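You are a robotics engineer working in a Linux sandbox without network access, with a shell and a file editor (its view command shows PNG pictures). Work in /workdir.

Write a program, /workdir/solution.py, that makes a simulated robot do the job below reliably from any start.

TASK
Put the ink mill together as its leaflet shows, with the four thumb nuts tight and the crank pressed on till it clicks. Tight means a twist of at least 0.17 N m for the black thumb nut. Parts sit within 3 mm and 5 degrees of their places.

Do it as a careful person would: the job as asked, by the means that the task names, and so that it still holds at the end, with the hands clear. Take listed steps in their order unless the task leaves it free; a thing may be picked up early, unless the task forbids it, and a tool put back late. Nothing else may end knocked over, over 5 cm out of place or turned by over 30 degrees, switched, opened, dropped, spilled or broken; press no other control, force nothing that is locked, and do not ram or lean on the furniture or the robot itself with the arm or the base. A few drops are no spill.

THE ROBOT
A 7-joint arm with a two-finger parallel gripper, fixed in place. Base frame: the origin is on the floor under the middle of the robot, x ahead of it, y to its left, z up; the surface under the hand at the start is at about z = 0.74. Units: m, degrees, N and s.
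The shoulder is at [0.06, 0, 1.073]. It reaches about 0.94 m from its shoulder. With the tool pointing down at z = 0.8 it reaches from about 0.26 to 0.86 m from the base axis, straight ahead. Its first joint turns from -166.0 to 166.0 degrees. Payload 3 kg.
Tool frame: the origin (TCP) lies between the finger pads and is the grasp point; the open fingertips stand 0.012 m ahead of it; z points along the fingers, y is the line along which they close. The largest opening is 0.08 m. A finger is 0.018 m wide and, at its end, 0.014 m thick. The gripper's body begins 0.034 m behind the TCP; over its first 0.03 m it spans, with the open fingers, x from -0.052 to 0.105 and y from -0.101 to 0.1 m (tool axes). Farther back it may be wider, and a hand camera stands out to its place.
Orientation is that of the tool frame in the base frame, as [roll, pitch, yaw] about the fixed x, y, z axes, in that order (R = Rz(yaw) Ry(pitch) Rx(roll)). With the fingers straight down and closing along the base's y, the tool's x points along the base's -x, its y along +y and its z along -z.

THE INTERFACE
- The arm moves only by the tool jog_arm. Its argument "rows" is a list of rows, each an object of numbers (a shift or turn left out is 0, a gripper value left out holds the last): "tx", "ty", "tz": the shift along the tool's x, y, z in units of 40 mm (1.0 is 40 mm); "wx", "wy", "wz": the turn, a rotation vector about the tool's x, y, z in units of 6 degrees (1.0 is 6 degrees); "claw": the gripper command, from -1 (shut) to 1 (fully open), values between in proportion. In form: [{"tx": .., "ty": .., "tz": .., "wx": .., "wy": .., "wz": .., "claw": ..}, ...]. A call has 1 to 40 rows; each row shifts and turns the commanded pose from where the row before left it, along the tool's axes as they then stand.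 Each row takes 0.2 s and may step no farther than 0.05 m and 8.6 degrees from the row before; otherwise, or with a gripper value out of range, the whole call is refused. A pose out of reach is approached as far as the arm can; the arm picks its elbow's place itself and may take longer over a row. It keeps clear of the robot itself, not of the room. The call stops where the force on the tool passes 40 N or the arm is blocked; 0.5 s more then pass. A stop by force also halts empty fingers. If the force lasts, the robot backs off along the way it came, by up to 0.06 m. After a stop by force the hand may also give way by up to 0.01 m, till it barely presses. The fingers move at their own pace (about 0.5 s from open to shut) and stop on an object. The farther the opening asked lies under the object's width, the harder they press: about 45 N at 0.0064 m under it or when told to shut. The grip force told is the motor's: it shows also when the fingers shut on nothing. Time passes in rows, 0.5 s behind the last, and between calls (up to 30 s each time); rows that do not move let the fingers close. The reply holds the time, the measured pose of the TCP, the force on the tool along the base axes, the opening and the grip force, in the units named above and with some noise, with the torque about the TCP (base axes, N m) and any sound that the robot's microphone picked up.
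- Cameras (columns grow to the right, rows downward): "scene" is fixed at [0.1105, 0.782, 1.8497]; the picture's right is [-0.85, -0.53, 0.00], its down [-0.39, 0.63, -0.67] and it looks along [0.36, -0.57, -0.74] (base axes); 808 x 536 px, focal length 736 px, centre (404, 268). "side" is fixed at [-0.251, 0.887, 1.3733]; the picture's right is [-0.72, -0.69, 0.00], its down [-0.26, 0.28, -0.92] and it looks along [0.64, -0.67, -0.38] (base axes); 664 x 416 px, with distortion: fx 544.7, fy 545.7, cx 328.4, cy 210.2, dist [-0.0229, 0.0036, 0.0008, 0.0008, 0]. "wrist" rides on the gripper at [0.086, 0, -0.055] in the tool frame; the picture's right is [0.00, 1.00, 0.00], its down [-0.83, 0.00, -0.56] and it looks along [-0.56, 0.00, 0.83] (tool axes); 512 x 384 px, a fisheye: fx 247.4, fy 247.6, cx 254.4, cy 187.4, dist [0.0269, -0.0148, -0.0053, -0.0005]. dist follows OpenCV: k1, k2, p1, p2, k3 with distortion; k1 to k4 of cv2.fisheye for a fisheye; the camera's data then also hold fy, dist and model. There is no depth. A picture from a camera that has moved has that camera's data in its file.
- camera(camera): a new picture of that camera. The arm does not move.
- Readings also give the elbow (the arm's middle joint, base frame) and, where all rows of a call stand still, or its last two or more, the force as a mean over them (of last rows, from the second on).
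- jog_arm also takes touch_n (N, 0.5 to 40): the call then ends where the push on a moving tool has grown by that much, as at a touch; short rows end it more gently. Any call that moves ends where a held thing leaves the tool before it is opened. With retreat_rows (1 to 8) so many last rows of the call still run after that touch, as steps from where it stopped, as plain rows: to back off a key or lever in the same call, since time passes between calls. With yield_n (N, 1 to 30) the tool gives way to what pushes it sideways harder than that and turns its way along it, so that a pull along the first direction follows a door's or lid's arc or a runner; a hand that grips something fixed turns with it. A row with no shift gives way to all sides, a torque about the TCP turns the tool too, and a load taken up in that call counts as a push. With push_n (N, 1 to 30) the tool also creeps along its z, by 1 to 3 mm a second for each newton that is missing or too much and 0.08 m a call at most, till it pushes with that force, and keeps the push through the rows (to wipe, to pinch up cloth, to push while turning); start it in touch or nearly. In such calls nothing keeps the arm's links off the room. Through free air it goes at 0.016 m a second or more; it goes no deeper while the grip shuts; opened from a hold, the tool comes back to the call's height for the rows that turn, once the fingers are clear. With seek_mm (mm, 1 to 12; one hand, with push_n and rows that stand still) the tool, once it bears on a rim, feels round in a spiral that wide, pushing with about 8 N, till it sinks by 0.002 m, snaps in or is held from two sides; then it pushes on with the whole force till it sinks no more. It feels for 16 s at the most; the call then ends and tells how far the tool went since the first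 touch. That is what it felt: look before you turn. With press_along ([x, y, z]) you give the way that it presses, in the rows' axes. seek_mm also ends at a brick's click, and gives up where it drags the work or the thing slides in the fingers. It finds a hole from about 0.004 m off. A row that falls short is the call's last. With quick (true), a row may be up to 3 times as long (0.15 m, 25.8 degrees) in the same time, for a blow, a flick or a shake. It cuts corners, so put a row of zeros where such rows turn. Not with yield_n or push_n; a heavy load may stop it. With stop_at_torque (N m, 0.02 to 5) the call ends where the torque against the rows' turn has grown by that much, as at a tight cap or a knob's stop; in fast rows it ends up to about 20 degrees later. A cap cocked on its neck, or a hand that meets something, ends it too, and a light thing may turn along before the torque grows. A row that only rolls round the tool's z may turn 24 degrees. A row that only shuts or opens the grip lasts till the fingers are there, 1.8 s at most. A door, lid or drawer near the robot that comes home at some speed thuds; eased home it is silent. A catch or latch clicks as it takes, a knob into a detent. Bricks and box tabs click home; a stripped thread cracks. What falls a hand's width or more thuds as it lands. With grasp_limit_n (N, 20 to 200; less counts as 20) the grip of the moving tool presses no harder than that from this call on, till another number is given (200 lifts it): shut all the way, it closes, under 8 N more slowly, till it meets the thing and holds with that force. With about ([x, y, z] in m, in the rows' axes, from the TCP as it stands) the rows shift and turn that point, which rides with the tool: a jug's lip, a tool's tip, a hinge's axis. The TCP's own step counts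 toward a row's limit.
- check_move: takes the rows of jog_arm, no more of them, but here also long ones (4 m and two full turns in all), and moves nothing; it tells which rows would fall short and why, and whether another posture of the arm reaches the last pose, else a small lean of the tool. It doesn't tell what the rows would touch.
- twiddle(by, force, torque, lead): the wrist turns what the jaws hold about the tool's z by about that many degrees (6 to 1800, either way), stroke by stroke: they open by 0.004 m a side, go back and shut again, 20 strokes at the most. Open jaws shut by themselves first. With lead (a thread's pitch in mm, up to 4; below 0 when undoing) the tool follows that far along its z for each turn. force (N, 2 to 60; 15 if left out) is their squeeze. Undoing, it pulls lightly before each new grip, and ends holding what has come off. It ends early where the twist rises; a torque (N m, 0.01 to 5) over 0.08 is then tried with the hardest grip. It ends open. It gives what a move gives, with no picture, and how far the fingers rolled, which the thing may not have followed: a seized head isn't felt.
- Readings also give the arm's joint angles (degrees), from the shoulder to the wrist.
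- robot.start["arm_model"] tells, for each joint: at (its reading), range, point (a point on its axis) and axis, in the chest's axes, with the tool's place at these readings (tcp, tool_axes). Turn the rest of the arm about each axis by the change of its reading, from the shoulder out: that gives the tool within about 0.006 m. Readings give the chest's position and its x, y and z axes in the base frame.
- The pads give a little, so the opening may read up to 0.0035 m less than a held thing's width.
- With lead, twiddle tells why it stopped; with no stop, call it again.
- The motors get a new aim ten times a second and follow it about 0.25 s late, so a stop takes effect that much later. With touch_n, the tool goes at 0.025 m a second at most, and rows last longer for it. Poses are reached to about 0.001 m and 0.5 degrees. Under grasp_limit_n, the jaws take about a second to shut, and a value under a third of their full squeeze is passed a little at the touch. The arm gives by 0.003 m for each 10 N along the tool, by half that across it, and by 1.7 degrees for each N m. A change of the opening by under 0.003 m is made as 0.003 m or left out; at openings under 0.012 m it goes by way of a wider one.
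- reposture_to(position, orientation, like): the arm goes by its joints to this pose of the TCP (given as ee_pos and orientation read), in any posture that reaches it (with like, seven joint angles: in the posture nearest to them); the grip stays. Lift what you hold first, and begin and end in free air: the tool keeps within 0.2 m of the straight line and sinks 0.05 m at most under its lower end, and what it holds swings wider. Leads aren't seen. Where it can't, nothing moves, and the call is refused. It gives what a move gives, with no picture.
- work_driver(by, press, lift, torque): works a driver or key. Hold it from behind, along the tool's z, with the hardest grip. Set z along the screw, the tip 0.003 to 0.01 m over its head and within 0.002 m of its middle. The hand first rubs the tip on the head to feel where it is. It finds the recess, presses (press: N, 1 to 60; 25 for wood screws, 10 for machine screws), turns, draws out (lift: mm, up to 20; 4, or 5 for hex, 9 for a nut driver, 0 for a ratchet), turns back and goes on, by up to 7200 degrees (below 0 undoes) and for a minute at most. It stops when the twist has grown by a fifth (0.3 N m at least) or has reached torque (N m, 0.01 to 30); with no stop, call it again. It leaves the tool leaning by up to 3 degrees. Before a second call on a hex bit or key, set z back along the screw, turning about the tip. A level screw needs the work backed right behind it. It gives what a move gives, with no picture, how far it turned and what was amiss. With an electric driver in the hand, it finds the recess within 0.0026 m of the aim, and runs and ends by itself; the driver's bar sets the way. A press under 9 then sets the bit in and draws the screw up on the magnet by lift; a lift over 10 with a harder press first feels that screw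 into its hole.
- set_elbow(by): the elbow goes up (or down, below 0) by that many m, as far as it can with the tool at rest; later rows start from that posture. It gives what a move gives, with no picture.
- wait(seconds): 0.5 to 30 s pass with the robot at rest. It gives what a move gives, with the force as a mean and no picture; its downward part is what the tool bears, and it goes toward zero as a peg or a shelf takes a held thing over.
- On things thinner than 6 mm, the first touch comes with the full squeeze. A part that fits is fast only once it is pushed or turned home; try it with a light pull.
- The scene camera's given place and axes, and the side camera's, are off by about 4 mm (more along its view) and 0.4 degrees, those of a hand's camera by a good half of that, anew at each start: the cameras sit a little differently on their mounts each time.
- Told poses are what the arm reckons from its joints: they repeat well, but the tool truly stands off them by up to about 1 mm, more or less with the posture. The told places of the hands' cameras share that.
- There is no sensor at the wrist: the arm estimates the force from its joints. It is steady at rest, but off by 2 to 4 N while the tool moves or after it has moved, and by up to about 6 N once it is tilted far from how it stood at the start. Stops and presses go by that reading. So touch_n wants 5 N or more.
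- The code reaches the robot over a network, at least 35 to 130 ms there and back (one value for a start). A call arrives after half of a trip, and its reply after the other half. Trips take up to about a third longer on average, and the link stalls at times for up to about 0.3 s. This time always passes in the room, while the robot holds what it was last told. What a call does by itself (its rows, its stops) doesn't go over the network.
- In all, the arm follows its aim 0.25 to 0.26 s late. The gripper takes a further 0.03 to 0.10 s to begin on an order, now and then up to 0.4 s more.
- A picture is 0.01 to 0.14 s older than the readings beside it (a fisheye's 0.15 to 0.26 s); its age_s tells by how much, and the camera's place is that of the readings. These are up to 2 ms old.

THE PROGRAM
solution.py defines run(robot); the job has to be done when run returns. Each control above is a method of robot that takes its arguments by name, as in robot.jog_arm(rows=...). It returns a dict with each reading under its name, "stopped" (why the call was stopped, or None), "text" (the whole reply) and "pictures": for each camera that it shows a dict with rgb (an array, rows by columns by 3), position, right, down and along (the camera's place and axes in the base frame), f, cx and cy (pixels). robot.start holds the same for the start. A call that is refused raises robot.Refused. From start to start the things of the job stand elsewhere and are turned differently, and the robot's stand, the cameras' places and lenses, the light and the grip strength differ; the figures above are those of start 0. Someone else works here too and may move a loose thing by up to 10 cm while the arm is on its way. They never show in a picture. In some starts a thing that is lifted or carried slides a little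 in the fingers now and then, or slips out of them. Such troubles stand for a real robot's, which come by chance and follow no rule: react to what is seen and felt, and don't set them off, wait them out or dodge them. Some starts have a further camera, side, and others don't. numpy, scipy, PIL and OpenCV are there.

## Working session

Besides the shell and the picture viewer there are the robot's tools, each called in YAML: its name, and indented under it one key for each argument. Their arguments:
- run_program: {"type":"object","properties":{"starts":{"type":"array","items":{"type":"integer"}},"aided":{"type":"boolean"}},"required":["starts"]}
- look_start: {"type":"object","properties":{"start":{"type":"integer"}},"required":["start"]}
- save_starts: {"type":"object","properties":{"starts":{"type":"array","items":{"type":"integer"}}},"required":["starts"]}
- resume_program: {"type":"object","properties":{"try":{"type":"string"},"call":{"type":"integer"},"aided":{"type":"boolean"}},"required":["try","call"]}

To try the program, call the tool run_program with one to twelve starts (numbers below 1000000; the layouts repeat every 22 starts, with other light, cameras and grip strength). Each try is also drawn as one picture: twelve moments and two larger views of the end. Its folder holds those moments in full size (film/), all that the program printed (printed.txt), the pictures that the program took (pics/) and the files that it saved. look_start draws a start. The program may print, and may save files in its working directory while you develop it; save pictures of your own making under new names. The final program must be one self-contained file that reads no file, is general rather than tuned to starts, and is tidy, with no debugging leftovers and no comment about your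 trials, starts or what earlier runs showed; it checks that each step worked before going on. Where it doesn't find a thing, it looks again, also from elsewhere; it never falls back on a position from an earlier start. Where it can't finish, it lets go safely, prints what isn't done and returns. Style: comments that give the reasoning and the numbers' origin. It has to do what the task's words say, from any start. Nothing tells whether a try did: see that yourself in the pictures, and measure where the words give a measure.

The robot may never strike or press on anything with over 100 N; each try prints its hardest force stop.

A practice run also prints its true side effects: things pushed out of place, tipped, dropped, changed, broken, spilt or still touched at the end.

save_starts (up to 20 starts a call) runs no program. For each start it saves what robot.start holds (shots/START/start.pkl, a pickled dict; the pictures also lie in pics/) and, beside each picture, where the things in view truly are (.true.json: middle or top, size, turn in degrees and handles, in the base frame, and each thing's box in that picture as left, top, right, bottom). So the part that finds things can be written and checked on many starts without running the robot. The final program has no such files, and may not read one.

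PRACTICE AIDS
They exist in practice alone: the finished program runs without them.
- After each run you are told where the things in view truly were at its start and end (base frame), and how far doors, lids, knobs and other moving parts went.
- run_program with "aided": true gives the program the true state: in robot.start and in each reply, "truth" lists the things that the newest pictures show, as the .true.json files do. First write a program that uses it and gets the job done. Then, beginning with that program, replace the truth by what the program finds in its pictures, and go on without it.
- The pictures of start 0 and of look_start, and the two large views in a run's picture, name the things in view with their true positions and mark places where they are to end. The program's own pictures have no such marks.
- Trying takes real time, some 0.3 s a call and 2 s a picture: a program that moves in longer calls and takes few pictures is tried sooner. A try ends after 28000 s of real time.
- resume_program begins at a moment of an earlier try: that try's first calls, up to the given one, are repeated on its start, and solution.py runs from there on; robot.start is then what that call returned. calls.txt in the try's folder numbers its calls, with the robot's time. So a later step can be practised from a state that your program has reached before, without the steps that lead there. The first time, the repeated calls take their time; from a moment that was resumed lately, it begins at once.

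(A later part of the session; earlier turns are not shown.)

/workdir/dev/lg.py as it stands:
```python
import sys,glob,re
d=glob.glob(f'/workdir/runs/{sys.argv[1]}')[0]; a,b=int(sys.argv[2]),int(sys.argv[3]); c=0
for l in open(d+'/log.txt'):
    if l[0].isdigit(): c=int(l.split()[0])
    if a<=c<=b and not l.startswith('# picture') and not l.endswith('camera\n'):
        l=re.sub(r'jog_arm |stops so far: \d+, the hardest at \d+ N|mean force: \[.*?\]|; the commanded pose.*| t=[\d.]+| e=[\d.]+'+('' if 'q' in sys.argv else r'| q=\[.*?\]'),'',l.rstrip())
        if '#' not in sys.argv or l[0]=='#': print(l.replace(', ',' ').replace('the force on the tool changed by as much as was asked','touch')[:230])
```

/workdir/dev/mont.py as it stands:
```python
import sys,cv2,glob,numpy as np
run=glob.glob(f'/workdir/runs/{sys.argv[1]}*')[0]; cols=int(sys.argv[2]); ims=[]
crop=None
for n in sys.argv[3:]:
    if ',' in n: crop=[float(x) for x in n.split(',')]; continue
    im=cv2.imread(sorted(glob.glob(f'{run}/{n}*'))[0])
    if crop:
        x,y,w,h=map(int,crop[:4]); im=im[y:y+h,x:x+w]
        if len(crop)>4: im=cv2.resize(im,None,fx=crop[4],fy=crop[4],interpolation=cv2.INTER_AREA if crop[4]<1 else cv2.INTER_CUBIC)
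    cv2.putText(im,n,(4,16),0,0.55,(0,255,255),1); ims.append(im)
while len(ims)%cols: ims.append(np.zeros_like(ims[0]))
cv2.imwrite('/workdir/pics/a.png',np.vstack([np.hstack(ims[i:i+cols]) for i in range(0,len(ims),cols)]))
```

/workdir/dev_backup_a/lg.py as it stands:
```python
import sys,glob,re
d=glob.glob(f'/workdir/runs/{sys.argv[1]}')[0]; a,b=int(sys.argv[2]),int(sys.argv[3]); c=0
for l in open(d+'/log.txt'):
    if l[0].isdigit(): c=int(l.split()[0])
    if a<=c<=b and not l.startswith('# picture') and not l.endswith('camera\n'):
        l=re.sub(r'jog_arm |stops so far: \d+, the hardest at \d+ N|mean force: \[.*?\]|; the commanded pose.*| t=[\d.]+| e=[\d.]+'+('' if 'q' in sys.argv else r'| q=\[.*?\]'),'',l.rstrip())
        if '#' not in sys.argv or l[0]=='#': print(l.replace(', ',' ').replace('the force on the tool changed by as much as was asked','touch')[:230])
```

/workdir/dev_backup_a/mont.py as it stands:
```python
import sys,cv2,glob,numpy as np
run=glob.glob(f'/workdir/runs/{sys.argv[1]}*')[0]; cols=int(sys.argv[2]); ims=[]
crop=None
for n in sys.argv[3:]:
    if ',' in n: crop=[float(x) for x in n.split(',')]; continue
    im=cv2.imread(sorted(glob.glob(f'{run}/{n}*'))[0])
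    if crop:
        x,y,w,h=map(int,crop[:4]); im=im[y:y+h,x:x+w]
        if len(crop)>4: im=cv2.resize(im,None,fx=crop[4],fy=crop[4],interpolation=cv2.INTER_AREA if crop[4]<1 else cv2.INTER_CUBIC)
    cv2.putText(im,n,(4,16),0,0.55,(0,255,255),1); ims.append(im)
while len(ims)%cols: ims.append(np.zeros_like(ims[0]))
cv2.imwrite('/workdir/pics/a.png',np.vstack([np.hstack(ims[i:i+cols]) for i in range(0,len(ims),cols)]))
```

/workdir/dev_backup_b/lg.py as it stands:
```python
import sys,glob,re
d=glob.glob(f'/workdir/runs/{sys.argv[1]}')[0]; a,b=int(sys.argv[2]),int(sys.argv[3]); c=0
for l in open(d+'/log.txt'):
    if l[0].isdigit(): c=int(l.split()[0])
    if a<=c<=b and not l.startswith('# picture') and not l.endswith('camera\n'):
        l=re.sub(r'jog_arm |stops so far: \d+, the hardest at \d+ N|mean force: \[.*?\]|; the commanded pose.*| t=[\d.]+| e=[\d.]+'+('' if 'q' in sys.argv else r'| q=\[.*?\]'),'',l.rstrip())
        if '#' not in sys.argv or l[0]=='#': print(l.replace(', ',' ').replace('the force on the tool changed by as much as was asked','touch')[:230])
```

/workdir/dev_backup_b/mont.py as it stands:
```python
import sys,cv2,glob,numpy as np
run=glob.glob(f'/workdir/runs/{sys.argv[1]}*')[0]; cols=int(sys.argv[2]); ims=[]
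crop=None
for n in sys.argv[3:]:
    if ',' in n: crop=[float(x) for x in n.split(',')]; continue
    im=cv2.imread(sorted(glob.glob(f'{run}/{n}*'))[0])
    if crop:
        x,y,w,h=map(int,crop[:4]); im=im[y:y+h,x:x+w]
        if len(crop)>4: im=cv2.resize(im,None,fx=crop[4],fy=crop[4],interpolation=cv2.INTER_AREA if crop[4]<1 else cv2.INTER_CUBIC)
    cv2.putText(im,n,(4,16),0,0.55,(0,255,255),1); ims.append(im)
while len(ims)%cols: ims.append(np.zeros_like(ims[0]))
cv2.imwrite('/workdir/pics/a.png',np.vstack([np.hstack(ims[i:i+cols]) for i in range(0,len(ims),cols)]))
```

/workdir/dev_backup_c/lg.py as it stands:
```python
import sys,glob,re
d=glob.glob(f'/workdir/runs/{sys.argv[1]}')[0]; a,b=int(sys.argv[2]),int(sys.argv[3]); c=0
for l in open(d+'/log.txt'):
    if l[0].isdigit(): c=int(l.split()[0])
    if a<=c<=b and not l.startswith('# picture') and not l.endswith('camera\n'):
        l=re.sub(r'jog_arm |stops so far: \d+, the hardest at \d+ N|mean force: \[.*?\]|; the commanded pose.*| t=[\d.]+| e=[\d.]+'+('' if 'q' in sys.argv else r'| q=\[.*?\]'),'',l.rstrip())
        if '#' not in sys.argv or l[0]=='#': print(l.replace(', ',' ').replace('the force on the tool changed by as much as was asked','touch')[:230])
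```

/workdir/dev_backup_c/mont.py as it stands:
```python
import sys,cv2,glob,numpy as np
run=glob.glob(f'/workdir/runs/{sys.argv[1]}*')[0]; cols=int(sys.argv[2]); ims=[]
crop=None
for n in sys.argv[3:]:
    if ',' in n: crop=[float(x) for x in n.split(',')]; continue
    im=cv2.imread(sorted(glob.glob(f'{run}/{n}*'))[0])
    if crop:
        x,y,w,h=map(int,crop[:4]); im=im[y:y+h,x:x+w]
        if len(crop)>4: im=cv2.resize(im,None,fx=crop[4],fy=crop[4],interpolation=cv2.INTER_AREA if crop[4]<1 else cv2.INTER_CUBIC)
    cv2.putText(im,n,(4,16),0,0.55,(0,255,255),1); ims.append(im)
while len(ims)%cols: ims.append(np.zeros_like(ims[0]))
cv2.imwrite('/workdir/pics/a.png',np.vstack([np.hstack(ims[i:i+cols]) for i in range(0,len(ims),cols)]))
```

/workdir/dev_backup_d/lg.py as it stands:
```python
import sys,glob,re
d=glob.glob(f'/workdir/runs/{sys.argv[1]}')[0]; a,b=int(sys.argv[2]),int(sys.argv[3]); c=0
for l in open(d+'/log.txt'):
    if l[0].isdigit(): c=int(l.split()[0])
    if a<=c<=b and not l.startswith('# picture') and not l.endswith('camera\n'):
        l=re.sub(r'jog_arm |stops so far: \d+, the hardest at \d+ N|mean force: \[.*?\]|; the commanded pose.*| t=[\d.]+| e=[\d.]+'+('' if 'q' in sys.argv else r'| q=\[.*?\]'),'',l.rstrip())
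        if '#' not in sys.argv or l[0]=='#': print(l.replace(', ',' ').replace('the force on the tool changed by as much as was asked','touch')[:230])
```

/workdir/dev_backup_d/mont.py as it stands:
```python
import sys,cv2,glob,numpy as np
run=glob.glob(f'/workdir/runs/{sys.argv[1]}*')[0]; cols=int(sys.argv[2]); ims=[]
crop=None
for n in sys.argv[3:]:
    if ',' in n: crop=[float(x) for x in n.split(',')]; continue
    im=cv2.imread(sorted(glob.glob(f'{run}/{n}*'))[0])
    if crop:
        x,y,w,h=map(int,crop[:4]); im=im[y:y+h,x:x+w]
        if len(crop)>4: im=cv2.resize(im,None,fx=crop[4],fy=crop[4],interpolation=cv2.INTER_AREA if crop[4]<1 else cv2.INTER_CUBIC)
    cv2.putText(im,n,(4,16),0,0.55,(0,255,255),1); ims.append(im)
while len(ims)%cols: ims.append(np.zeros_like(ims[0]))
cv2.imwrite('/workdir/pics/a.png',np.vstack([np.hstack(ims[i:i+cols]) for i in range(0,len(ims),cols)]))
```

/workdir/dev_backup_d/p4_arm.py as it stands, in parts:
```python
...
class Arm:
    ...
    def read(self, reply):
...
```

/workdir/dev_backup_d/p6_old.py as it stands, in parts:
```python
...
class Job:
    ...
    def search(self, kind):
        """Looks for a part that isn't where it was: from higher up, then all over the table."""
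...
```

```bash
cd /workdir/dev; python lg.py 026_start62 646 656 | cut -c1-230; echo; python lg.py 026_start64 222 230 | cut -c1-230; echo;  python lg.py 026_start64 563 570 | cut -c1-230; echo; python lg.py 026_start65 236 244 | cut -c1-230
```

```text
646 ((rows 13)) p=[0.6014 -0.1652 0.8363] F=[0.5 -1.0 -1.5] M=[0.08 0.18 0.07] w=0.023 g=19.1
647 ((rows 1)) p=[0.6014 -0.1652 0.8363] F=[0.5 -0.7 -1.5] M=[-0.02 0.13 0.1] w=0.03 g=0.0 
648 ((rows 14)) p=[0.6013 -0.1652 0.8364] F=[0.1 -1.2 0.1] M=[0.11 0.16 0.12] w=0.03 g=0.1
649 ((rows 2)) p=[0.6014 -0.1655 0.8357] F=[-0.1 -1.0 0.0] M=[0.02 0.1 0.07] w=0.03 g=0.1
650 ((rows 1)) p=[0.6011 -0.166 0.8357] F=[0.0 -1.2 -0.1] M=[0.0 0.11 0.1] w=0.0235 g=20.2 
651 ((rows 13)) p=[0.6015 -0.1651 0.8352] F=[3.2 0.9 -0.4] M=[-0.05 0.27 0.2] w=0.0232 g=20.2
652 ((rows 1)) p=[0.6005 -0.165 0.8352] F=[-0.4 1.7 1.1] M=[-0.31 0.04 0.19] w=0.0263 g=0.1  /  / stopped in row 1: the force on the tool passed its limit at 40 N (the readings are from after the stop)
653 ((rows 1)) p=[0.6006 -0.1651 0.8352] F=[-0.5 1.9 1.2] M=[-0.31 0.05 0.18] w=0.0294 g=0.1  / 
654 ((rows 14)) p=[0.6004 -0.1644 0.8349] F=[-0.6 -0.7 0.5] M=[-0.09 0.15 0.18] w=0.0294 g=0.0 
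655 ((rows 2)) p=[0.6008 -0.1657 0.8351] F=[-1.5 0.5 0.2] M=[-0.21 -0.02 0.19] w=0.0294 g=0.1 
656 ((rows 1)) p=[0.6007 -0.1658 0.8351] F=[-1.6 0.6 0.2] M=[-0.2 0.01 0.16] w=0.0235 g=19.8  / 

# frame 0.415 [0.1 0.5 0.3 | 0.1 0.0 0.1]
# seated 0.973 -0.0609 (0.967 0.977) [-0.3 0.2 -0.1 | 0.1 0.2 0.2]
# ======== step 11 call 222 cpu 175
223 ((rows 19)) p=[0.6868 -0.0294 0.8198] F=[-1.8 -0.6 1.5] M=[-0.08 -0.29 0.14] w=0.0559 g=0.1
# close look cap bar 0.879 [-0.2 0.3 0.0 | -0.0 -0.0 0.0]
# take 0.666 True 0.0416 0.056 [0.628 -2.63 0.765 0 -0 3.9] skew 2.9e-17 [-1.6e-08 1.05e-08 25.5]
225 ((rows 2)) p=[0.6876 -0.0278 0.8106] F=[-2.9 -0.7 0.2] M=[0.06 -0.49 0.22] w=0.0559 g=0.1
226 ((rows 10) (touch_n 6)) p=[0.6877 -0.0289 0.7661] F=[-1.3 -1.5 3.2] M=[0.11 -0.22 0.12] w=0.0559 g=0.1
227 ((rows 1)) p=[0.6873 -0.029 0.7664] F=[-2.1 -1.5 2.4] M=[0.27 -0.24 0.11] w=0.051 g=0.1  /  / stopped in row 1: the force on the tool passed its limit at 40 N (the readings are from after the stop)
228 ((rows 1)) p=[0.6875 -0.0291 0.7669] F=[-2.4 -1.4 3.0] M=[0.35 -0.28 0.09] w=0.0409 g=41.0  / 
# gripped 0.0409 [-0.2 -0.3 -1.4 | 0.1 0.3 0.3]
229 ((rows 5)) p=[0.6872 -0.029 0.8068] F=[-1.6 -1.5 1.3] M=[0.14 -0.25 0.06] w=0.0409 g=41.1 
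# or slid 0.782 0.781 [-0.1 0.1 0.1 | -0.2 -1.7 -0.2]
# in hand 0.0409 0.782 [-0.5 0.2 0.1 | -0.1 -0.2 -0.2]

563 ((rows 21)) p=[0.7302 -0.1146 0.8135] F=[-1.1 -0.7 1.8] M=[0.16 -0.14 0.24] w=0.0367 g=0.0 
# close look thumb nut 0.901 [0.9 -1.1 0.0 | -0.0 0.0 0.0]
# take 7.76 False 0.0234 0.037 [0.681 -9.77 0.757 -39.4 -6.79 99.8] skew 3.46e-15 [-11.2 -1.14e-11 13.4]
565 ((rows 3)) p=[0.7322 -0.1154 0.8028] F=[-0.7 -0.4 1.9] M=[0.23 -0.18 0.24] w=0.0367 g=0.0 
566 ((rows 10) (touch_n 6)) p=[0.731 -0.1163 0.7586] F=[-1.1 0.4 5.2] M=[0.1 -0.03 0.28] w=0.0367 g=0.4 
567 ((rows 1)) p=[0.7356 -0.1162 0.7594] F=[-1.0 -2.3 1.1] M=[0.35 -0.17 0.37] w=0.0316 g=0.1  /  / stopped in row 1: the force on the tool passed its limit at 40 N (the readings are from after the stop)
568 ((rows 1)) p=[0.7358 -0.1162 0.7597] F=[-1.2 -2.3 1.1] M=[0.34 -0.15 0.37] w=0.0226 g=41.2  / 
# gripped 0.0226 [1.9 -4.3 -1.3 | -0.4 0.1 -0.1]
569 ((rows 5)) p=[0.7357 -0.1164 0.7996] F=[-2.2 -3.1 0.7] M=[0.43 -0.45 0.41] w=0.0226 g=41.6 
# or slid 0.803 0.827 [2.1 0.1 -0.4 | -0.1 -0.9 -0.1]
# in hand 0.0226 0.803 [1.6 0.1 -0.3 | -0.0 -0.0 -0.0]

236 ((rows 8)) p=[0.6006 -0.2742 0.8602] F=[-1.3 -1.1 -0.1] M=[0.1 0.06 0.04] w=0.0228 g=35.0
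# in hand 0.0228 0.858 [0.2 -0.1 -0.2 | 0.0 -0.1 0.0]
# frame 0.812 [-0.2 0.2 0.2 | 0.1 0.1 -0.1]
238 ((rows 4) (touch_n 6)) p=[0.6007 -0.2742 0.8446] F=[-1.3 -1.0 0.1] M=[0.03 0.0 -0.19] w=0.0228 g=34.3
239 ((rows 5) (touch_n 6)) p=[0.6003 -0.2738 0.841] F=[-0.9 -1.4 -4.6] M=[0.2 0.03 -0.03] w=0.0228 g=35.2 stopped in row 3: touch
# felt 7.75 [0.6 0.0 -7.7 | 0.2 0.2 -0.2] [-0.9 -1.4 -4.6]
240 ((rows 16)) p=[0.6011 -0.2738 0.8428] F=[-2.0 -0.3 0.0] M=[-0.11 0.08 -0.1] w=0.0228 g=34.9  / stopped in row 15: the force on the tool passed its limit at 40 N (the readings are from after the stop)
241 ((rows 1)) p=[0.6011 -0.2738 0.8428] F=[-1.6 -0.1 0.2] M=[-0.07 0.07 -0.1] w=0.0298 g=0.0  / 
242 ((rows 12)) p=[0.6004 -0.2738 0.8422] F=[-1.2 -1.5 -1.0] M=[0.14 0.06 0.03] w=0.0298 g=0.0 
243 ((rows 2)) p=[0.6016 -0.2742 0.8413] F=[-1.2 -0.5 0.7] M=[0.07 0.12 -0.06] w=0.0298 g=0.2 
244 ((rows 1)) p=[0.6015 -0.2743 0.8414] F=[-2.0 -0.3 3.4] M=[0.08 0.11 -0.03] w=0.0233 g=17.7  / 
```

```bash
cd /workdir/dev; cat rep.py; cat > tw.py <<'E'
import glob,re,sys,numpy as np
rows=[]
for d in sorted(glob.glob('/workdir/runs/02[0-9]_start*')+glob.glob('/workdir/runs/03[0-9]_start*')):
    try: L=open(d+'/log.txt').read().split('\n')
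    except: continue
    g=[];tw=[];idle=None;step=0;last={}
    for i,l in enumerate(L):
        m=re.match(r'# ======== step (\d+)',l)
        if m: step=int(m[1])
        m=re.match(r'# twists (\S+) (\S+)',l)
        if m:
            if float(m[1])>0: idle=float(m[2])
            else:
                last.setdefault(step,[]).append(float(m[2])-idle); g.append(float(re.search(r' g=(\S+)',L[i-1])[1]))
    if last: rows.append((np.mean(g),d[14:],last))
for g,d,last in sorted(rows,key=lambda r:r[0]):
    print(f'{g:.1f} {d} mean of last {np.mean([v[-1] for v in last.values()]):.3f}',' | '.join(' '.join(f'{x:.2f}' for x in v) for v in last.values()))
E
python tw.py
```

```text
import sys,glob,re
for d in sorted(glob.glob(f'/workdir/runs/{sys.argv[1]}*'),key=lambda d:int(d.split('start')[1])):
    n='-'; o=[]; last=''; call=0; st=''
    for l in open(d+'/log.txt'):
        l=l.strip()
        if l[0].isdigit():
            call=l.split()[0]; last=l
            x=l.split('] ',4)[-1] if 'q=[' not in l else l.split('q=[')[1].split(']',1)[1]
            x=re.sub(r'stops so far: \d+, the hardest at \d+ N|mean force: \[.*?\]|the tool went since the first touch: \[.*?\]|; the commanded pose.*','',x).strip(' /')
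            if 'camera' in l or 'set_elbow' in l or not x or 'changed by as much as was asked' in x and 'sound' not in x or 'torque grew' in x and 'sound' not in x or x.startswith('stopped in row 5: it sank') and 'sound' not in x: continue
            o.append(f'{n}/{call}: {x[:150]}')
        elif '====' in l: n=l.split()[3]
        elif re.search('TROUBLE|MISS|gone|SLID|PROUD|clicks|pulled',l) or l.startswith('# found') and n!='-' and float(re.search(r' ([\d.]+) \[',l)[1])>0.33: o.append(f'{n}/{call} {l[2:130]}')
        elif l.startswith('# take') and (float(l.split('skew')[1].split()[0])>1 or float(l.split()[2])>4) : o.append(f'{n}/{call} {l[2:130]}')
        elif l.startswith('# studied') and not ('guard' in l and float(l.split()[3])>0.6): o.append(f'{n}/{call} {l[2:130]}')
        elif l.startswith('# in hand') and float(l.split()[4])<0.6: o.append(f'{n}/{call} {l[2:130]}')
        elif l.startswith('# seated') and float(l.split()[2])<0.6 : o.append(f'{n}/{call} {l[2:130]}')
        elif l.startswith('# calibrated'): st+=' cal'+l.split()[-1]
        elif l.startswith('# twists'):
            w,m=map(float,l.split()[2:4])
            if w>0: idle=m
            else: st+=' %s:%.2f'%(n,m-idle)
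    t=re.search(r't=([\d.]+)',last)
    print('==',d.split('/')[-1],'step',n,'calls',call,'t',t and t[1],st,open(d+'/printed.txt').read()[-300:].strip())
    if len(sys.argv)>2: o=[x for x in o if x.split('/')[0]!='-' and int(x.split('/')[0])>=int(sys.argv[2])]
    if 1:
        for x in o[:14]: print('  ',x)
        if len(o)>14: print('   ...',len(o))
28.7 020_start40 mean of last 0.209 0.07 0.20 | 0.20 | 0.20 | 0.16 0.17 0.25
30.0 026_start58 mean of last 0.227 0.00 0.20 | 0.22 | 0.30 | 0.12 0.19
30.0 020_start39 mean of last 0.255 0.24 | 0.28 | 0.25 | 0.14 0.25
31.0 022_start49 mean of last 0.194 0.15 0.23 | 0.01 0.19 | 0.19 | 0.17
31.0 022_start50 mean of last 0.199 0.22 | 0.19 | 0.19
31.9 026_start60 mean of last 0.207 0.24 | 0.14 0.14 0.22 | 0.17 | 0.16 0.20
32.0 020_start31 mean of last 0.229 -0.01 0.24 | 0.26 | 0.21 | 0.16 0.21
32.0 026_start61 mean of last 0.228 0.24 | 0.25 | 0.19 | 0.23
32.9 020_start38 mean of last 0.249 0.28 | -0.00 0.24 | 0.28 | 0.16 0.20
33.6 026_start63 mean of last 0.193 0.19 | 0.17 | 0.23 | -0.01 0.18
33.8 026_start62 mean of last 0.236 0.26 | 0.21 | 0.23 | 0.04 0.25
34.1 026_start57 mean of last 0.238 0.21 | 0.27 | 0.14 0.22 | 0.00 0.24
34.1 022_start47 mean of last 0.232 0.24 | -0.01 0.25 | 0.16 0.21 | 0.23
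35.0 022_start53 mean of last 0.230 0.24 | 0.24 | 0.26 | 0.13 0.11 0.18
35.1 026_start55 mean of last 0.228 0.26 | 0.26 | 0.22 | 0.17
35.1 026_start65 mean of last 0.245 -0.02 0.26 | 0.23 | 0.20 | 0.04 0.29
36.0 022_start21 mean of last 0.278 0.17 0.22 | 0.22 | -0.02 0.14 0.28 | 0.08 0.40
36.1 020_start33 mean of last 0.265 0.01 0.28 | 0.24 | 0.25 | 0.29
36.8 026_start59 mean of last 0.222 0.23 | 0.20 | 0.25 | 0.08 0.21
36.8 020_start35 mean of last 0.260 0.28 | 0.10 0.28 | 0.21 | 0.27
37.2 020_start30 mean of last 0.223 0.17 0.21 | 0.25 | 0.25 | 0.15 0.20
37.8 022_start20 mean of last 0.211 0.22 | 0.15 0.20 | 0.20 | 0.23
37.9 020_start37 mean of last 0.264 0.29 | 0.19 | 0.12 0.30 | 0.06 0.28
38.0 026_start54 mean of last 0.211 0.17 0.19 | 0.20 | 0.24 | 0.21
38.9 026_start56 mean of last 0.190 0.20 | 0.17 0.18 | 0.16 0.19 | 0.19
38.9 020_start41 mean of last 0.226 0.04 0.23 | 0.23 | 0.12 0.26 | 0.15 0.11 0.18
40.0 022_start46 mean of last 0.249 0.26 | 0.26 | 0.31 | 0.17
40.1 020_start36 mean of last 0.280 0.29 | 0.05 0.29 | 0.26 | 0.28
40.8 026_start64 mean of last 0.249 0.19 | 0.25 | 0.26 | 0.30
40.9 022_start48 mean of last 0.271 -0.06 0.35 | 0.24 | 0.23 | 0.26
42.0 020_start28 mean of last 0.293 0.27 | 0.03 0.25 | 0.44 | 0.14 0.21
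42.8 022_start52 mean of last 0.268 0.31 | 0.25 | -0.01 0.26 | 0.25
43.0 020_start25 mean of last 0.243 0.25 | 0.30 | 0.20 | 0.22
44.1 022_start44 mean of last 0.252 0.18 | 0.29 | 0.24 | -0.00 0.30
```

View /workdir/runs/026_start59/film.png

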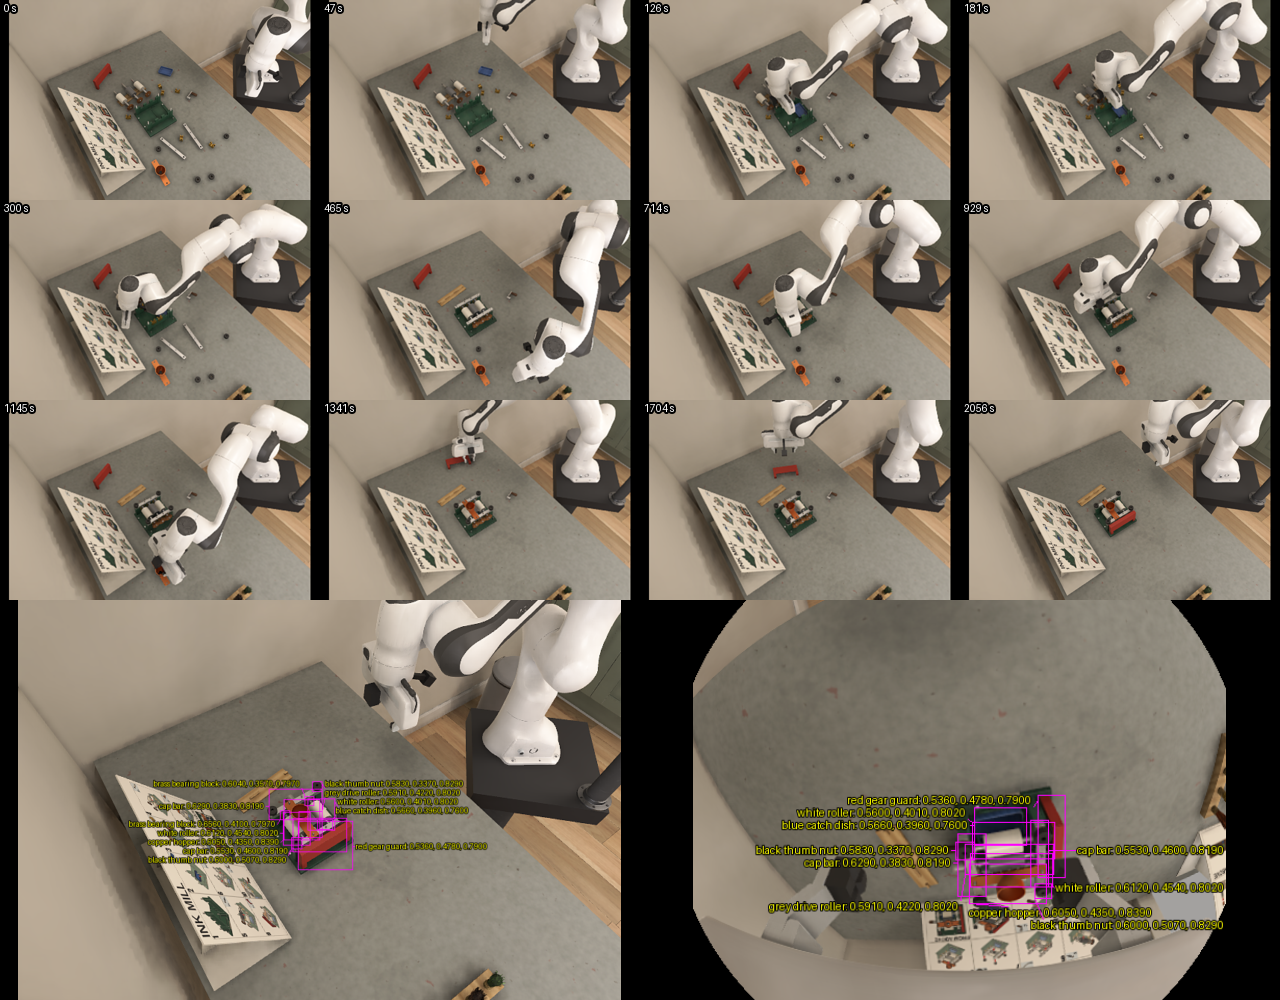

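```bash
cd /workdir/dev; python rep.py 026_start59 17 | cut -c1-200; python rep.py 026_start63 13 | cut -c1-200; python rep.py 026_start58 16 | cut -c1-200; ls ../runs/026_start59/film | tail -5
```

```text
== 026_start59 step 18 calls 932 t 2056.4  cal0.807 12:0.23 13:0.20 14:0.25 15:0.08 15:0.21 
   17/747 take 8.24 False 0.0158 0.037 [0.871 11.9 0.809 18.8 -27.9 59.4] skew 16 [-18.7 1.11e-13 91.6]
   17/753: stopped in row 14: the held thing left the tool
   17/753 MISS it slipped out of the fingers
   17/755 found guard 0.939 [-0.122 -0.341 0.00818] 90
   17/759 TROUBLE it slipped out of the fingers
   17/769 take 10.8 False 0.0134 0.032 [0.639 4.16 0.762 30.8 8.99 126] skew 13.7 [-8.54 -66.2 22]
   17/774 or slid 0.301 0.992 [4.9 0.2 13.7 | -3.1 13.5 0.9] SLID
   17/785 take 10.8 False 0.0134 0.032 [0.633 6.88 0.762 29 13.8 135] skew 13.7 [-8.54 -66.2 22]
   17/790 or slid 0.215 0.961 [2.4 0.3 17.9 | -3.7 13.8 1.0] SLID
   17/807 take 10.8 False 0.0134 0.032 [0.623 5.15 0.762 24.8 20.4 149] skew 13.7 [-8.54 -66.2 22]
   17/812 or slid 0.274 0.958 [0.5 -1.0 -0.1 | -4.1 -0.8 1.9] SLID
   17/824 gone cap bar 0.422 (0.682) [-0.435 -0.163 -8.98e-05]
   17/824 take 10.8 False 0.0134 0.032 [0.578 6.34 0.762 31.2 7.6 124] skew 13.7 [-8.54 -66.2 22]
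   17/829 or slid 0.256 0.785 [0.1 -1.5 0.6 | -3.4 -0.4 2.5] SLID
   ... 25
== 026_start63 step 18 calls 954 t 1669.3  cal0.644 12:0.19 13:0.17 14:0.23 15:-0.01 15:0.18 
   13/398 or slid 0.0867 0.98 [1.7 0.1 2.0 | -0.2 1.4 -0.0] SLID
   14/569 take 2.66 True 0.0234 0.039 [0.783 51.6 0.759 -7.92 -1.13 8.13] skew 8 [-2.85e-09 1.67e-13 18.7]
   15/684 MISS it isn't where it was
   15/686 found thumb nut 0.953 [0.0539 0.467 0.000128] 0
   15/690 studied thumb nut 0.752 0 [-1.35e-11 -1.58e-12 1]
   15/690 TROUBLE it isn't where it was
   15/700 take 6.68 False 0.0234 0.039 [0.847 75.9 0.761 7.94 -20 42.6] skew 8 [4.96 0 20.3]
   15/705 in hand 0.023 0.571 [0.6 -0.4 0.2 | -0.1 -0.0 0.1]
   15/707 in hand 0.023 0.568 [-0.2 -0.2 0.0 | -0.1 -0.0 0.1]
   15/714 studied thumb nut 0.948 0.307 [-0.00509 0.0017 1]
   17/896 TROUBLE it doesn't go in
   17/898 or slid 0.845 0.954 [-0.5 0.0 -0.1 | 1.5 0.3 -0.0] SLID
   18/917 take 11 False 0.0055 0.043 [0.787 36.3 0.761 12 0.621 2.97] skew 26.7 [-24 -3 14]
   18/922 or slid 0.693 0.82 [-2.5 0.4 -0.6 | 0.3 -1.0 -1.5] SLID
   ... 20
== 026_start58 step 18 calls 1011 t 1579.8  cal0.824 12:0.00 12:0.20 13:0.22 14:0.30 15:0.12 15:0.19 
   16/904 take 3.43 True 0.044 0.057 [0.859 67.4 0.773 -3.75 -23.7 81] skew 24 [-2.6e-08 0 33]
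   16/908 TROUBLE the fingers don't get hold of it
   16/922 studied hopper 0.894 0 [4.87e-11 -1.63e-10 1]
   16/924 take 3.93 True 0.044 0.057 [0.86 67.5 0.773 -3.83 -23.7 -99.2] skew 24 [1.43e-08 0 33]
   16/928 TROUBLE the fingers don't get hold of it
   16/930 take 4.52 True 0.044 0.063 [0.861 67.4 0.773 14.7 -27.1 76.7] skew 24 [11.3 0 31]
   16/935 in hand 0.0445 0.216 [0.3 0.3 -0.5 | -0.0 -0.0 0.2]
   16/937 in hand 0.0445 0.315 [-0.3 0.2 0.2 | 0.0 0.1 -1.0]
   16/937 TROUBLE it has slid in the fingers
   16/939 in hand 0.0445 0.305 [0.5 0.2 -0.3 | 0.0 0.2 -0.9]
   16/939 TROUBLE it has slid in the fingers
   16/941 in hand 0.0445 0.188 [0.2 -0.4 -0.1 | -0.0 0.0 0.1]
   16/948 studied hopper 0.882 0 [4.67e-11 -8.99e-11 1]
   17/977 gone drive roller 0.347 (0.554 0.449) [0.0725 -0.264 0.0245]
   ... 16
07_929s.png
08_1145s.png
09_1341s.png
10_1704s.png
11_2056s.png
```

```bash
cd /workdir/dev; python lg.py 026_start59 745 925 '#' | grep -vE "close look|identify|gripped|elbow|frame" | cut -c1-170; sed -n '/^def guard_shape/,/^def crank_shape/p' p2_shapes.py
```

```text
# take 8.24 False 0.0158 0.037 [0.871 11.9 0.809 18.8 -27.9 59.4] skew 16 [-18.7 1.11e-13 91.6]
# in hand 0.0156 0.987 [0.2 -0.5 -0.9 | -0.1 0.1 0.0]
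# MISS it slipped out of the fingers
# found guard 0.939 [-0.122 -0.341 0.00818] 90
# studied guard 0.932 90 [-8.05e-10 1 4.73e-10]
# TROUBLE it slipped out of the fingers
# survey 10.8 0
# take 10.8 False 0.0134 0.032 [0.639 4.16 0.762 30.8 8.99 126] skew 13.7 [-8.54 -66.2 22]
# or slid 0.301 0.992 [4.9 0.2 13.7 | -3.1 13.5 0.9] SLID
# in hand 0.0136 0.992 [4.9 0.2 13.7 | -3.1 13.5 0.9]
# in hand 0.0136 0.996 [0.0 0.0 -0.0 | -0.0 -0.0 -0.0]
# studied guard 0.966 90 [-5.46e-10 1 -1.76e-10]
# take 10.8 False 0.0134 0.032 [0.633 6.88 0.762 29 13.8 135] skew 13.7 [-8.54 -66.2 22]
# or slid 0.215 0.961 [2.4 0.3 17.9 | -3.7 13.8 1.0] SLID
# in hand 0.0136 0.961 [2.4 0.3 17.9 | -3.7 13.8 1.0]
# in hand 0.0136 0.951 [0.0 0.0 -0.0 | -0.1 -0.0 -0.0]
# studied guard 0.955 90 [-1.19e-09 1 5.56e-10]
# studied guard 0.956 90 [-2.95e-09 1 1.27e-09]
# take 10.8 False 0.0134 0.032 [0.623 5.15 0.762 24.8 20.4 149] skew 13.7 [-8.54 -66.2 22]
# or slid 0.274 0.958 [0.5 -1.0 -0.1 | -4.1 -0.8 1.9] SLID
# in hand 0.0136 0.958 [0.5 -1.0 -0.1 | -4.1 -0.8 1.9]
# in hand 0.0136 0.925 [0.1 -0.1 -0.1 | -0.0 0.1 -0.0]
# studied guard 0.927 90 [-5.27e-10 1 2.77e-10]
# gone cap bar 0.422 (0.682) [-0.435 -0.163 -8.98e-05]
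# take 10.8 False 0.0134 0.032 [0.578 6.34 0.762 31.2 7.6 124] skew 13.7 [-8.54 -66.2 22]
# or slid 0.256 0.785 [0.1 -1.5 0.6 | -3.4 -0.4 2.5] SLID
# in hand 0.0136 0.785 [0.1 -1.5 0.6 | -3.4 -0.4 2.5]
# MISS it slipped out of the fingers
# found guard 0.988 [-0.112 -0.249 0.00809] 90
# studied guard 0.969 90 [-3.51e-10 1 3.71e-11]
# TROUBLE it slipped out of the fingers
# survey 10.8 0
# take 10.8 False 0.0134 0.032 [0.586 12.4 0.762 32.1 0.343 110] skew 13.7 [-8.54 -66.2 22]
# or slid 0.251 0.981 [4.0 0.1 16.4 | -3.6 15.2 0.8] SLID
# in hand 0.0136 0.981 [4.0 0.1 16.4 | -3.6 15.2 0.8]
# in hand 0.0136 0.977 [0.0 0.0 0.0 | 0.0 0.0 0.0]
# studied guard 0.973 90 [-1.13e-09 1 5.21e-10]
# take 10.8 False 0.0134 0.032 [0.53 9.92 0.762 31.2 7.4 123] skew 13.7 [-8.54 -66.2 22]
# or slid 0.388 0.999 [3.3 0.5 17.1 | -2.3 14.3 1.0] SLID
# in hand 0.0136 0.999 [3.3 0.5 17.1 | -2.3 14.3 1.0]
# in hand 0.0136 0.99 [0.0 0.0 0.0 | -0.1 0.0 -0.0]
# studied guard 0.954 90 [-1.02e-09 1 6.28e-10]
# take 10.8 False 0.0134 0.032 [0.494 13 0.762 30.5 10.2 128] skew 13.7 [-8.54 -66.2 22]
# or slid 0.282 0.957 [0.1 -1.0 0.4 | -4.2 -0.9 2.1] SLID
# in hand 0.0136 0.957 [0.1 -1.0 0.4 | -4.2 -0.9 2.1]
# in hand 0.0136 0.981 [-0.2 0.1 0.4 | 0.5 -0.3 -0.5]
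# studied guard 0.896 0 [-5.18e-10 -2.81e-10 1]
# take 1.17 True 0.0158 0.03 [0.518 18.9 0.815 0 -0 29.4] skew 8.54e-07 [1.45e-08 1.1e-06 75]
# in hand 0.0153 0.905 [-0.5 -0.3 1.1 | -0.1 -0.1 -0.0]
# in hand 0.0153 0.923 [-0.2 0.0 -0.1 | -0.1 0.1 -0.0]
# felt 0.0264 [-0.2 0.3 -10.0 | 0.3 -0.0 0.0] [2 0.3 -1.8]
# seated 0.993 -1.41 (0.981 1) [0.1 -0.2 -1.4 | -0.1 -0.0 -0.2]
# ======== step 18 call 911 cpu 810
# take 0.395 True 0.0178 0.032 [0.456 38.1 0.754 0 -0 -62.5] skew 1.42e-16 [-17 -5.55e-14 6.69]
# or slid 0.664 0.709 [-0.2 -1.3 0.1 | -1.5 0.1 -0.6]
# in hand 0.017 0.664 [1.0 -0.2 -0.3 | -0.1 -0.0 -0.3]
# or slid 0.7 0.725 [-1.0 0.0 -0.5 | -0.8 2.0 1.1]
# in hand 0.017 0.7 [-0.2 -0.1 -0.1 | -0.3 0.0 0.2]
def guard_shape():
    s = Shape(2.0, "red")
    s.box((-59.5, 59.5), (-7.9, 7.9), (71.5, 75))
    s.box((-59.5, 59.5), (5.2, 7.9), (24.3, 71.5))
    for k in SIDES:
        s.box(span(k, 59.5, 72.9), (-7.9, 7.9), (0, 75))
    return s.done()


def crank_shape():
```

```bash
cd /workdir/dev; python lg.py 026_start59 768 784 | cut -c1-190; ls ../runs/026_start59/s7[6-9]* ../runs/026_start59/s8[0-1]*
```

```text
768 ((rows 18)) p=[0.6969 0.0454 0.8162] F=[-0.7 -1.9 -1.7] M=[0.43 0.03 -0.15] w=0.0323 g=0.0
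# close look guard 0.659 [0.6 0.0 -0.3 | -0.0 -0.1 -0.0]
# take 10.8 False 0.0134 0.032 [0.639 4.16 0.762 30.8 8.99 126] skew 13.7 [-8.54 -66.2 22]
770 ((rows 2)) p=[0.6974 0.0469 0.8073] F=[-0.4 -0.9 -2.0] M=[0.28 0.07 -0.06] w=0.0323 g=0.1
771 ((rows 10) (touch_n 6)) p=[0.6974 0.0464 0.7618] F=[-0.1 -0.1 -0.9] M=[0.11 0.11 0.01] w=0.0323 g=0.1
772 ((rows 1)) p=[0.6978 0.0463 0.7631] F=[0.3 0.3 1.6] M=[0.07 0.14 -0.01] w=0.0136 g=37.2 
# gripped 0.0136 [-0.1 -0.6 -1.0 | 0.3 -0.3 -0.2]
773 ((rows 5)) p=[0.6975 0.0468 0.802] F=[-0.1 -0.3 -2.1] M=[0.12 0.16 -0.07] w=0.0136 g=36.9
# or slid 0.301 0.992 [4.9 0.2 13.7 | -3.1 13.5 0.9] SLID
# in hand 0.0136 0.992 [4.9 0.2 13.7 | -3.1 13.5 0.9]
775 ((rows 11)) p=[0.692 0.0744 0.8159] F=[-1.3 0.0 -2.1] M=[0.13 0.09 -0.14] w=0.0136 g=36.6
# in hand 0.0136 0.996 [0.0 0.0 -0.0 | -0.0 -0.0 -0.0]
777 ((rows 12) (touch_n 6)) p=[0.692 0.0739 0.7835] F=[-0.1 -0.9 -2.6] M=[0.25 0.2 -0.06] w=0.0136 g=36.9
778 ((rows 1)) p=[0.6919 0.0736 0.7832] F=[-0.1 -0.6 -2.0] M=[0.25 0.19 -0.07] w=0.0316 g=0.0 
779 ((rows 6)) p=[0.7095 0.0505 0.8177] F=[-0.4 -0.2 -1.4] M=[0.12 0.2 -0.23] w=0.0316 g=0.1
780 ((rows 12)) p=[0.774 0.0755 0.8146] F=[-0.7 0.0 -0.4] M=[0.15 -0.09 -0.12] w=0.0799 g=0.0
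782 ((rows 15)) p=[0.7402 0.0711 0.8149] F=[-1.0 -0.1 -1.2] M=[0.14 0.07 -0.02] w=0.0799 g=0.1
# identify ((0.773 90.1) (0.0922 89.7) (0.966 90))
# studied guard 0.966 90 [-5.46e-10 1 -1.76e-10]
784 ((rows 21)) p=[0.6885 0.0749 0.8169] F=[0.6 0.0 -1.7] M=[0.31 0.23 -0.08] w=0.032 g=0.0
../runs/026_start59/s769near.jpg
../runs/026_start59/s774held.jpg
../runs/026_start59/s776held.jpg
../runs/026_start59/s783study0.jpg
../runs/026_start59/s783study1.jpg
../runs/026_start59/s785near.jpg
../runs/026_start59/s790held.jpg
../runs/026_start59/s792held.jpg
../runs/026_start59/s799study0.jpg
../runs/026_start59/s799study1.jpg
../runs/026_start59/s801near.jpg
../runs/026_start59/s805study0.jpg
../runs/026_start59/s805study1.jpg
../runs/026_start59/s807near.jpg
../runs/026_start59/s812held.jpg
../runs/026_start59/s814held.jpg
```

```bash
cd /workdir/dev; python mont.py 026_start59 3 s769near s774held s776held s783study0 s812held s814held
```

```text
(no output)
```

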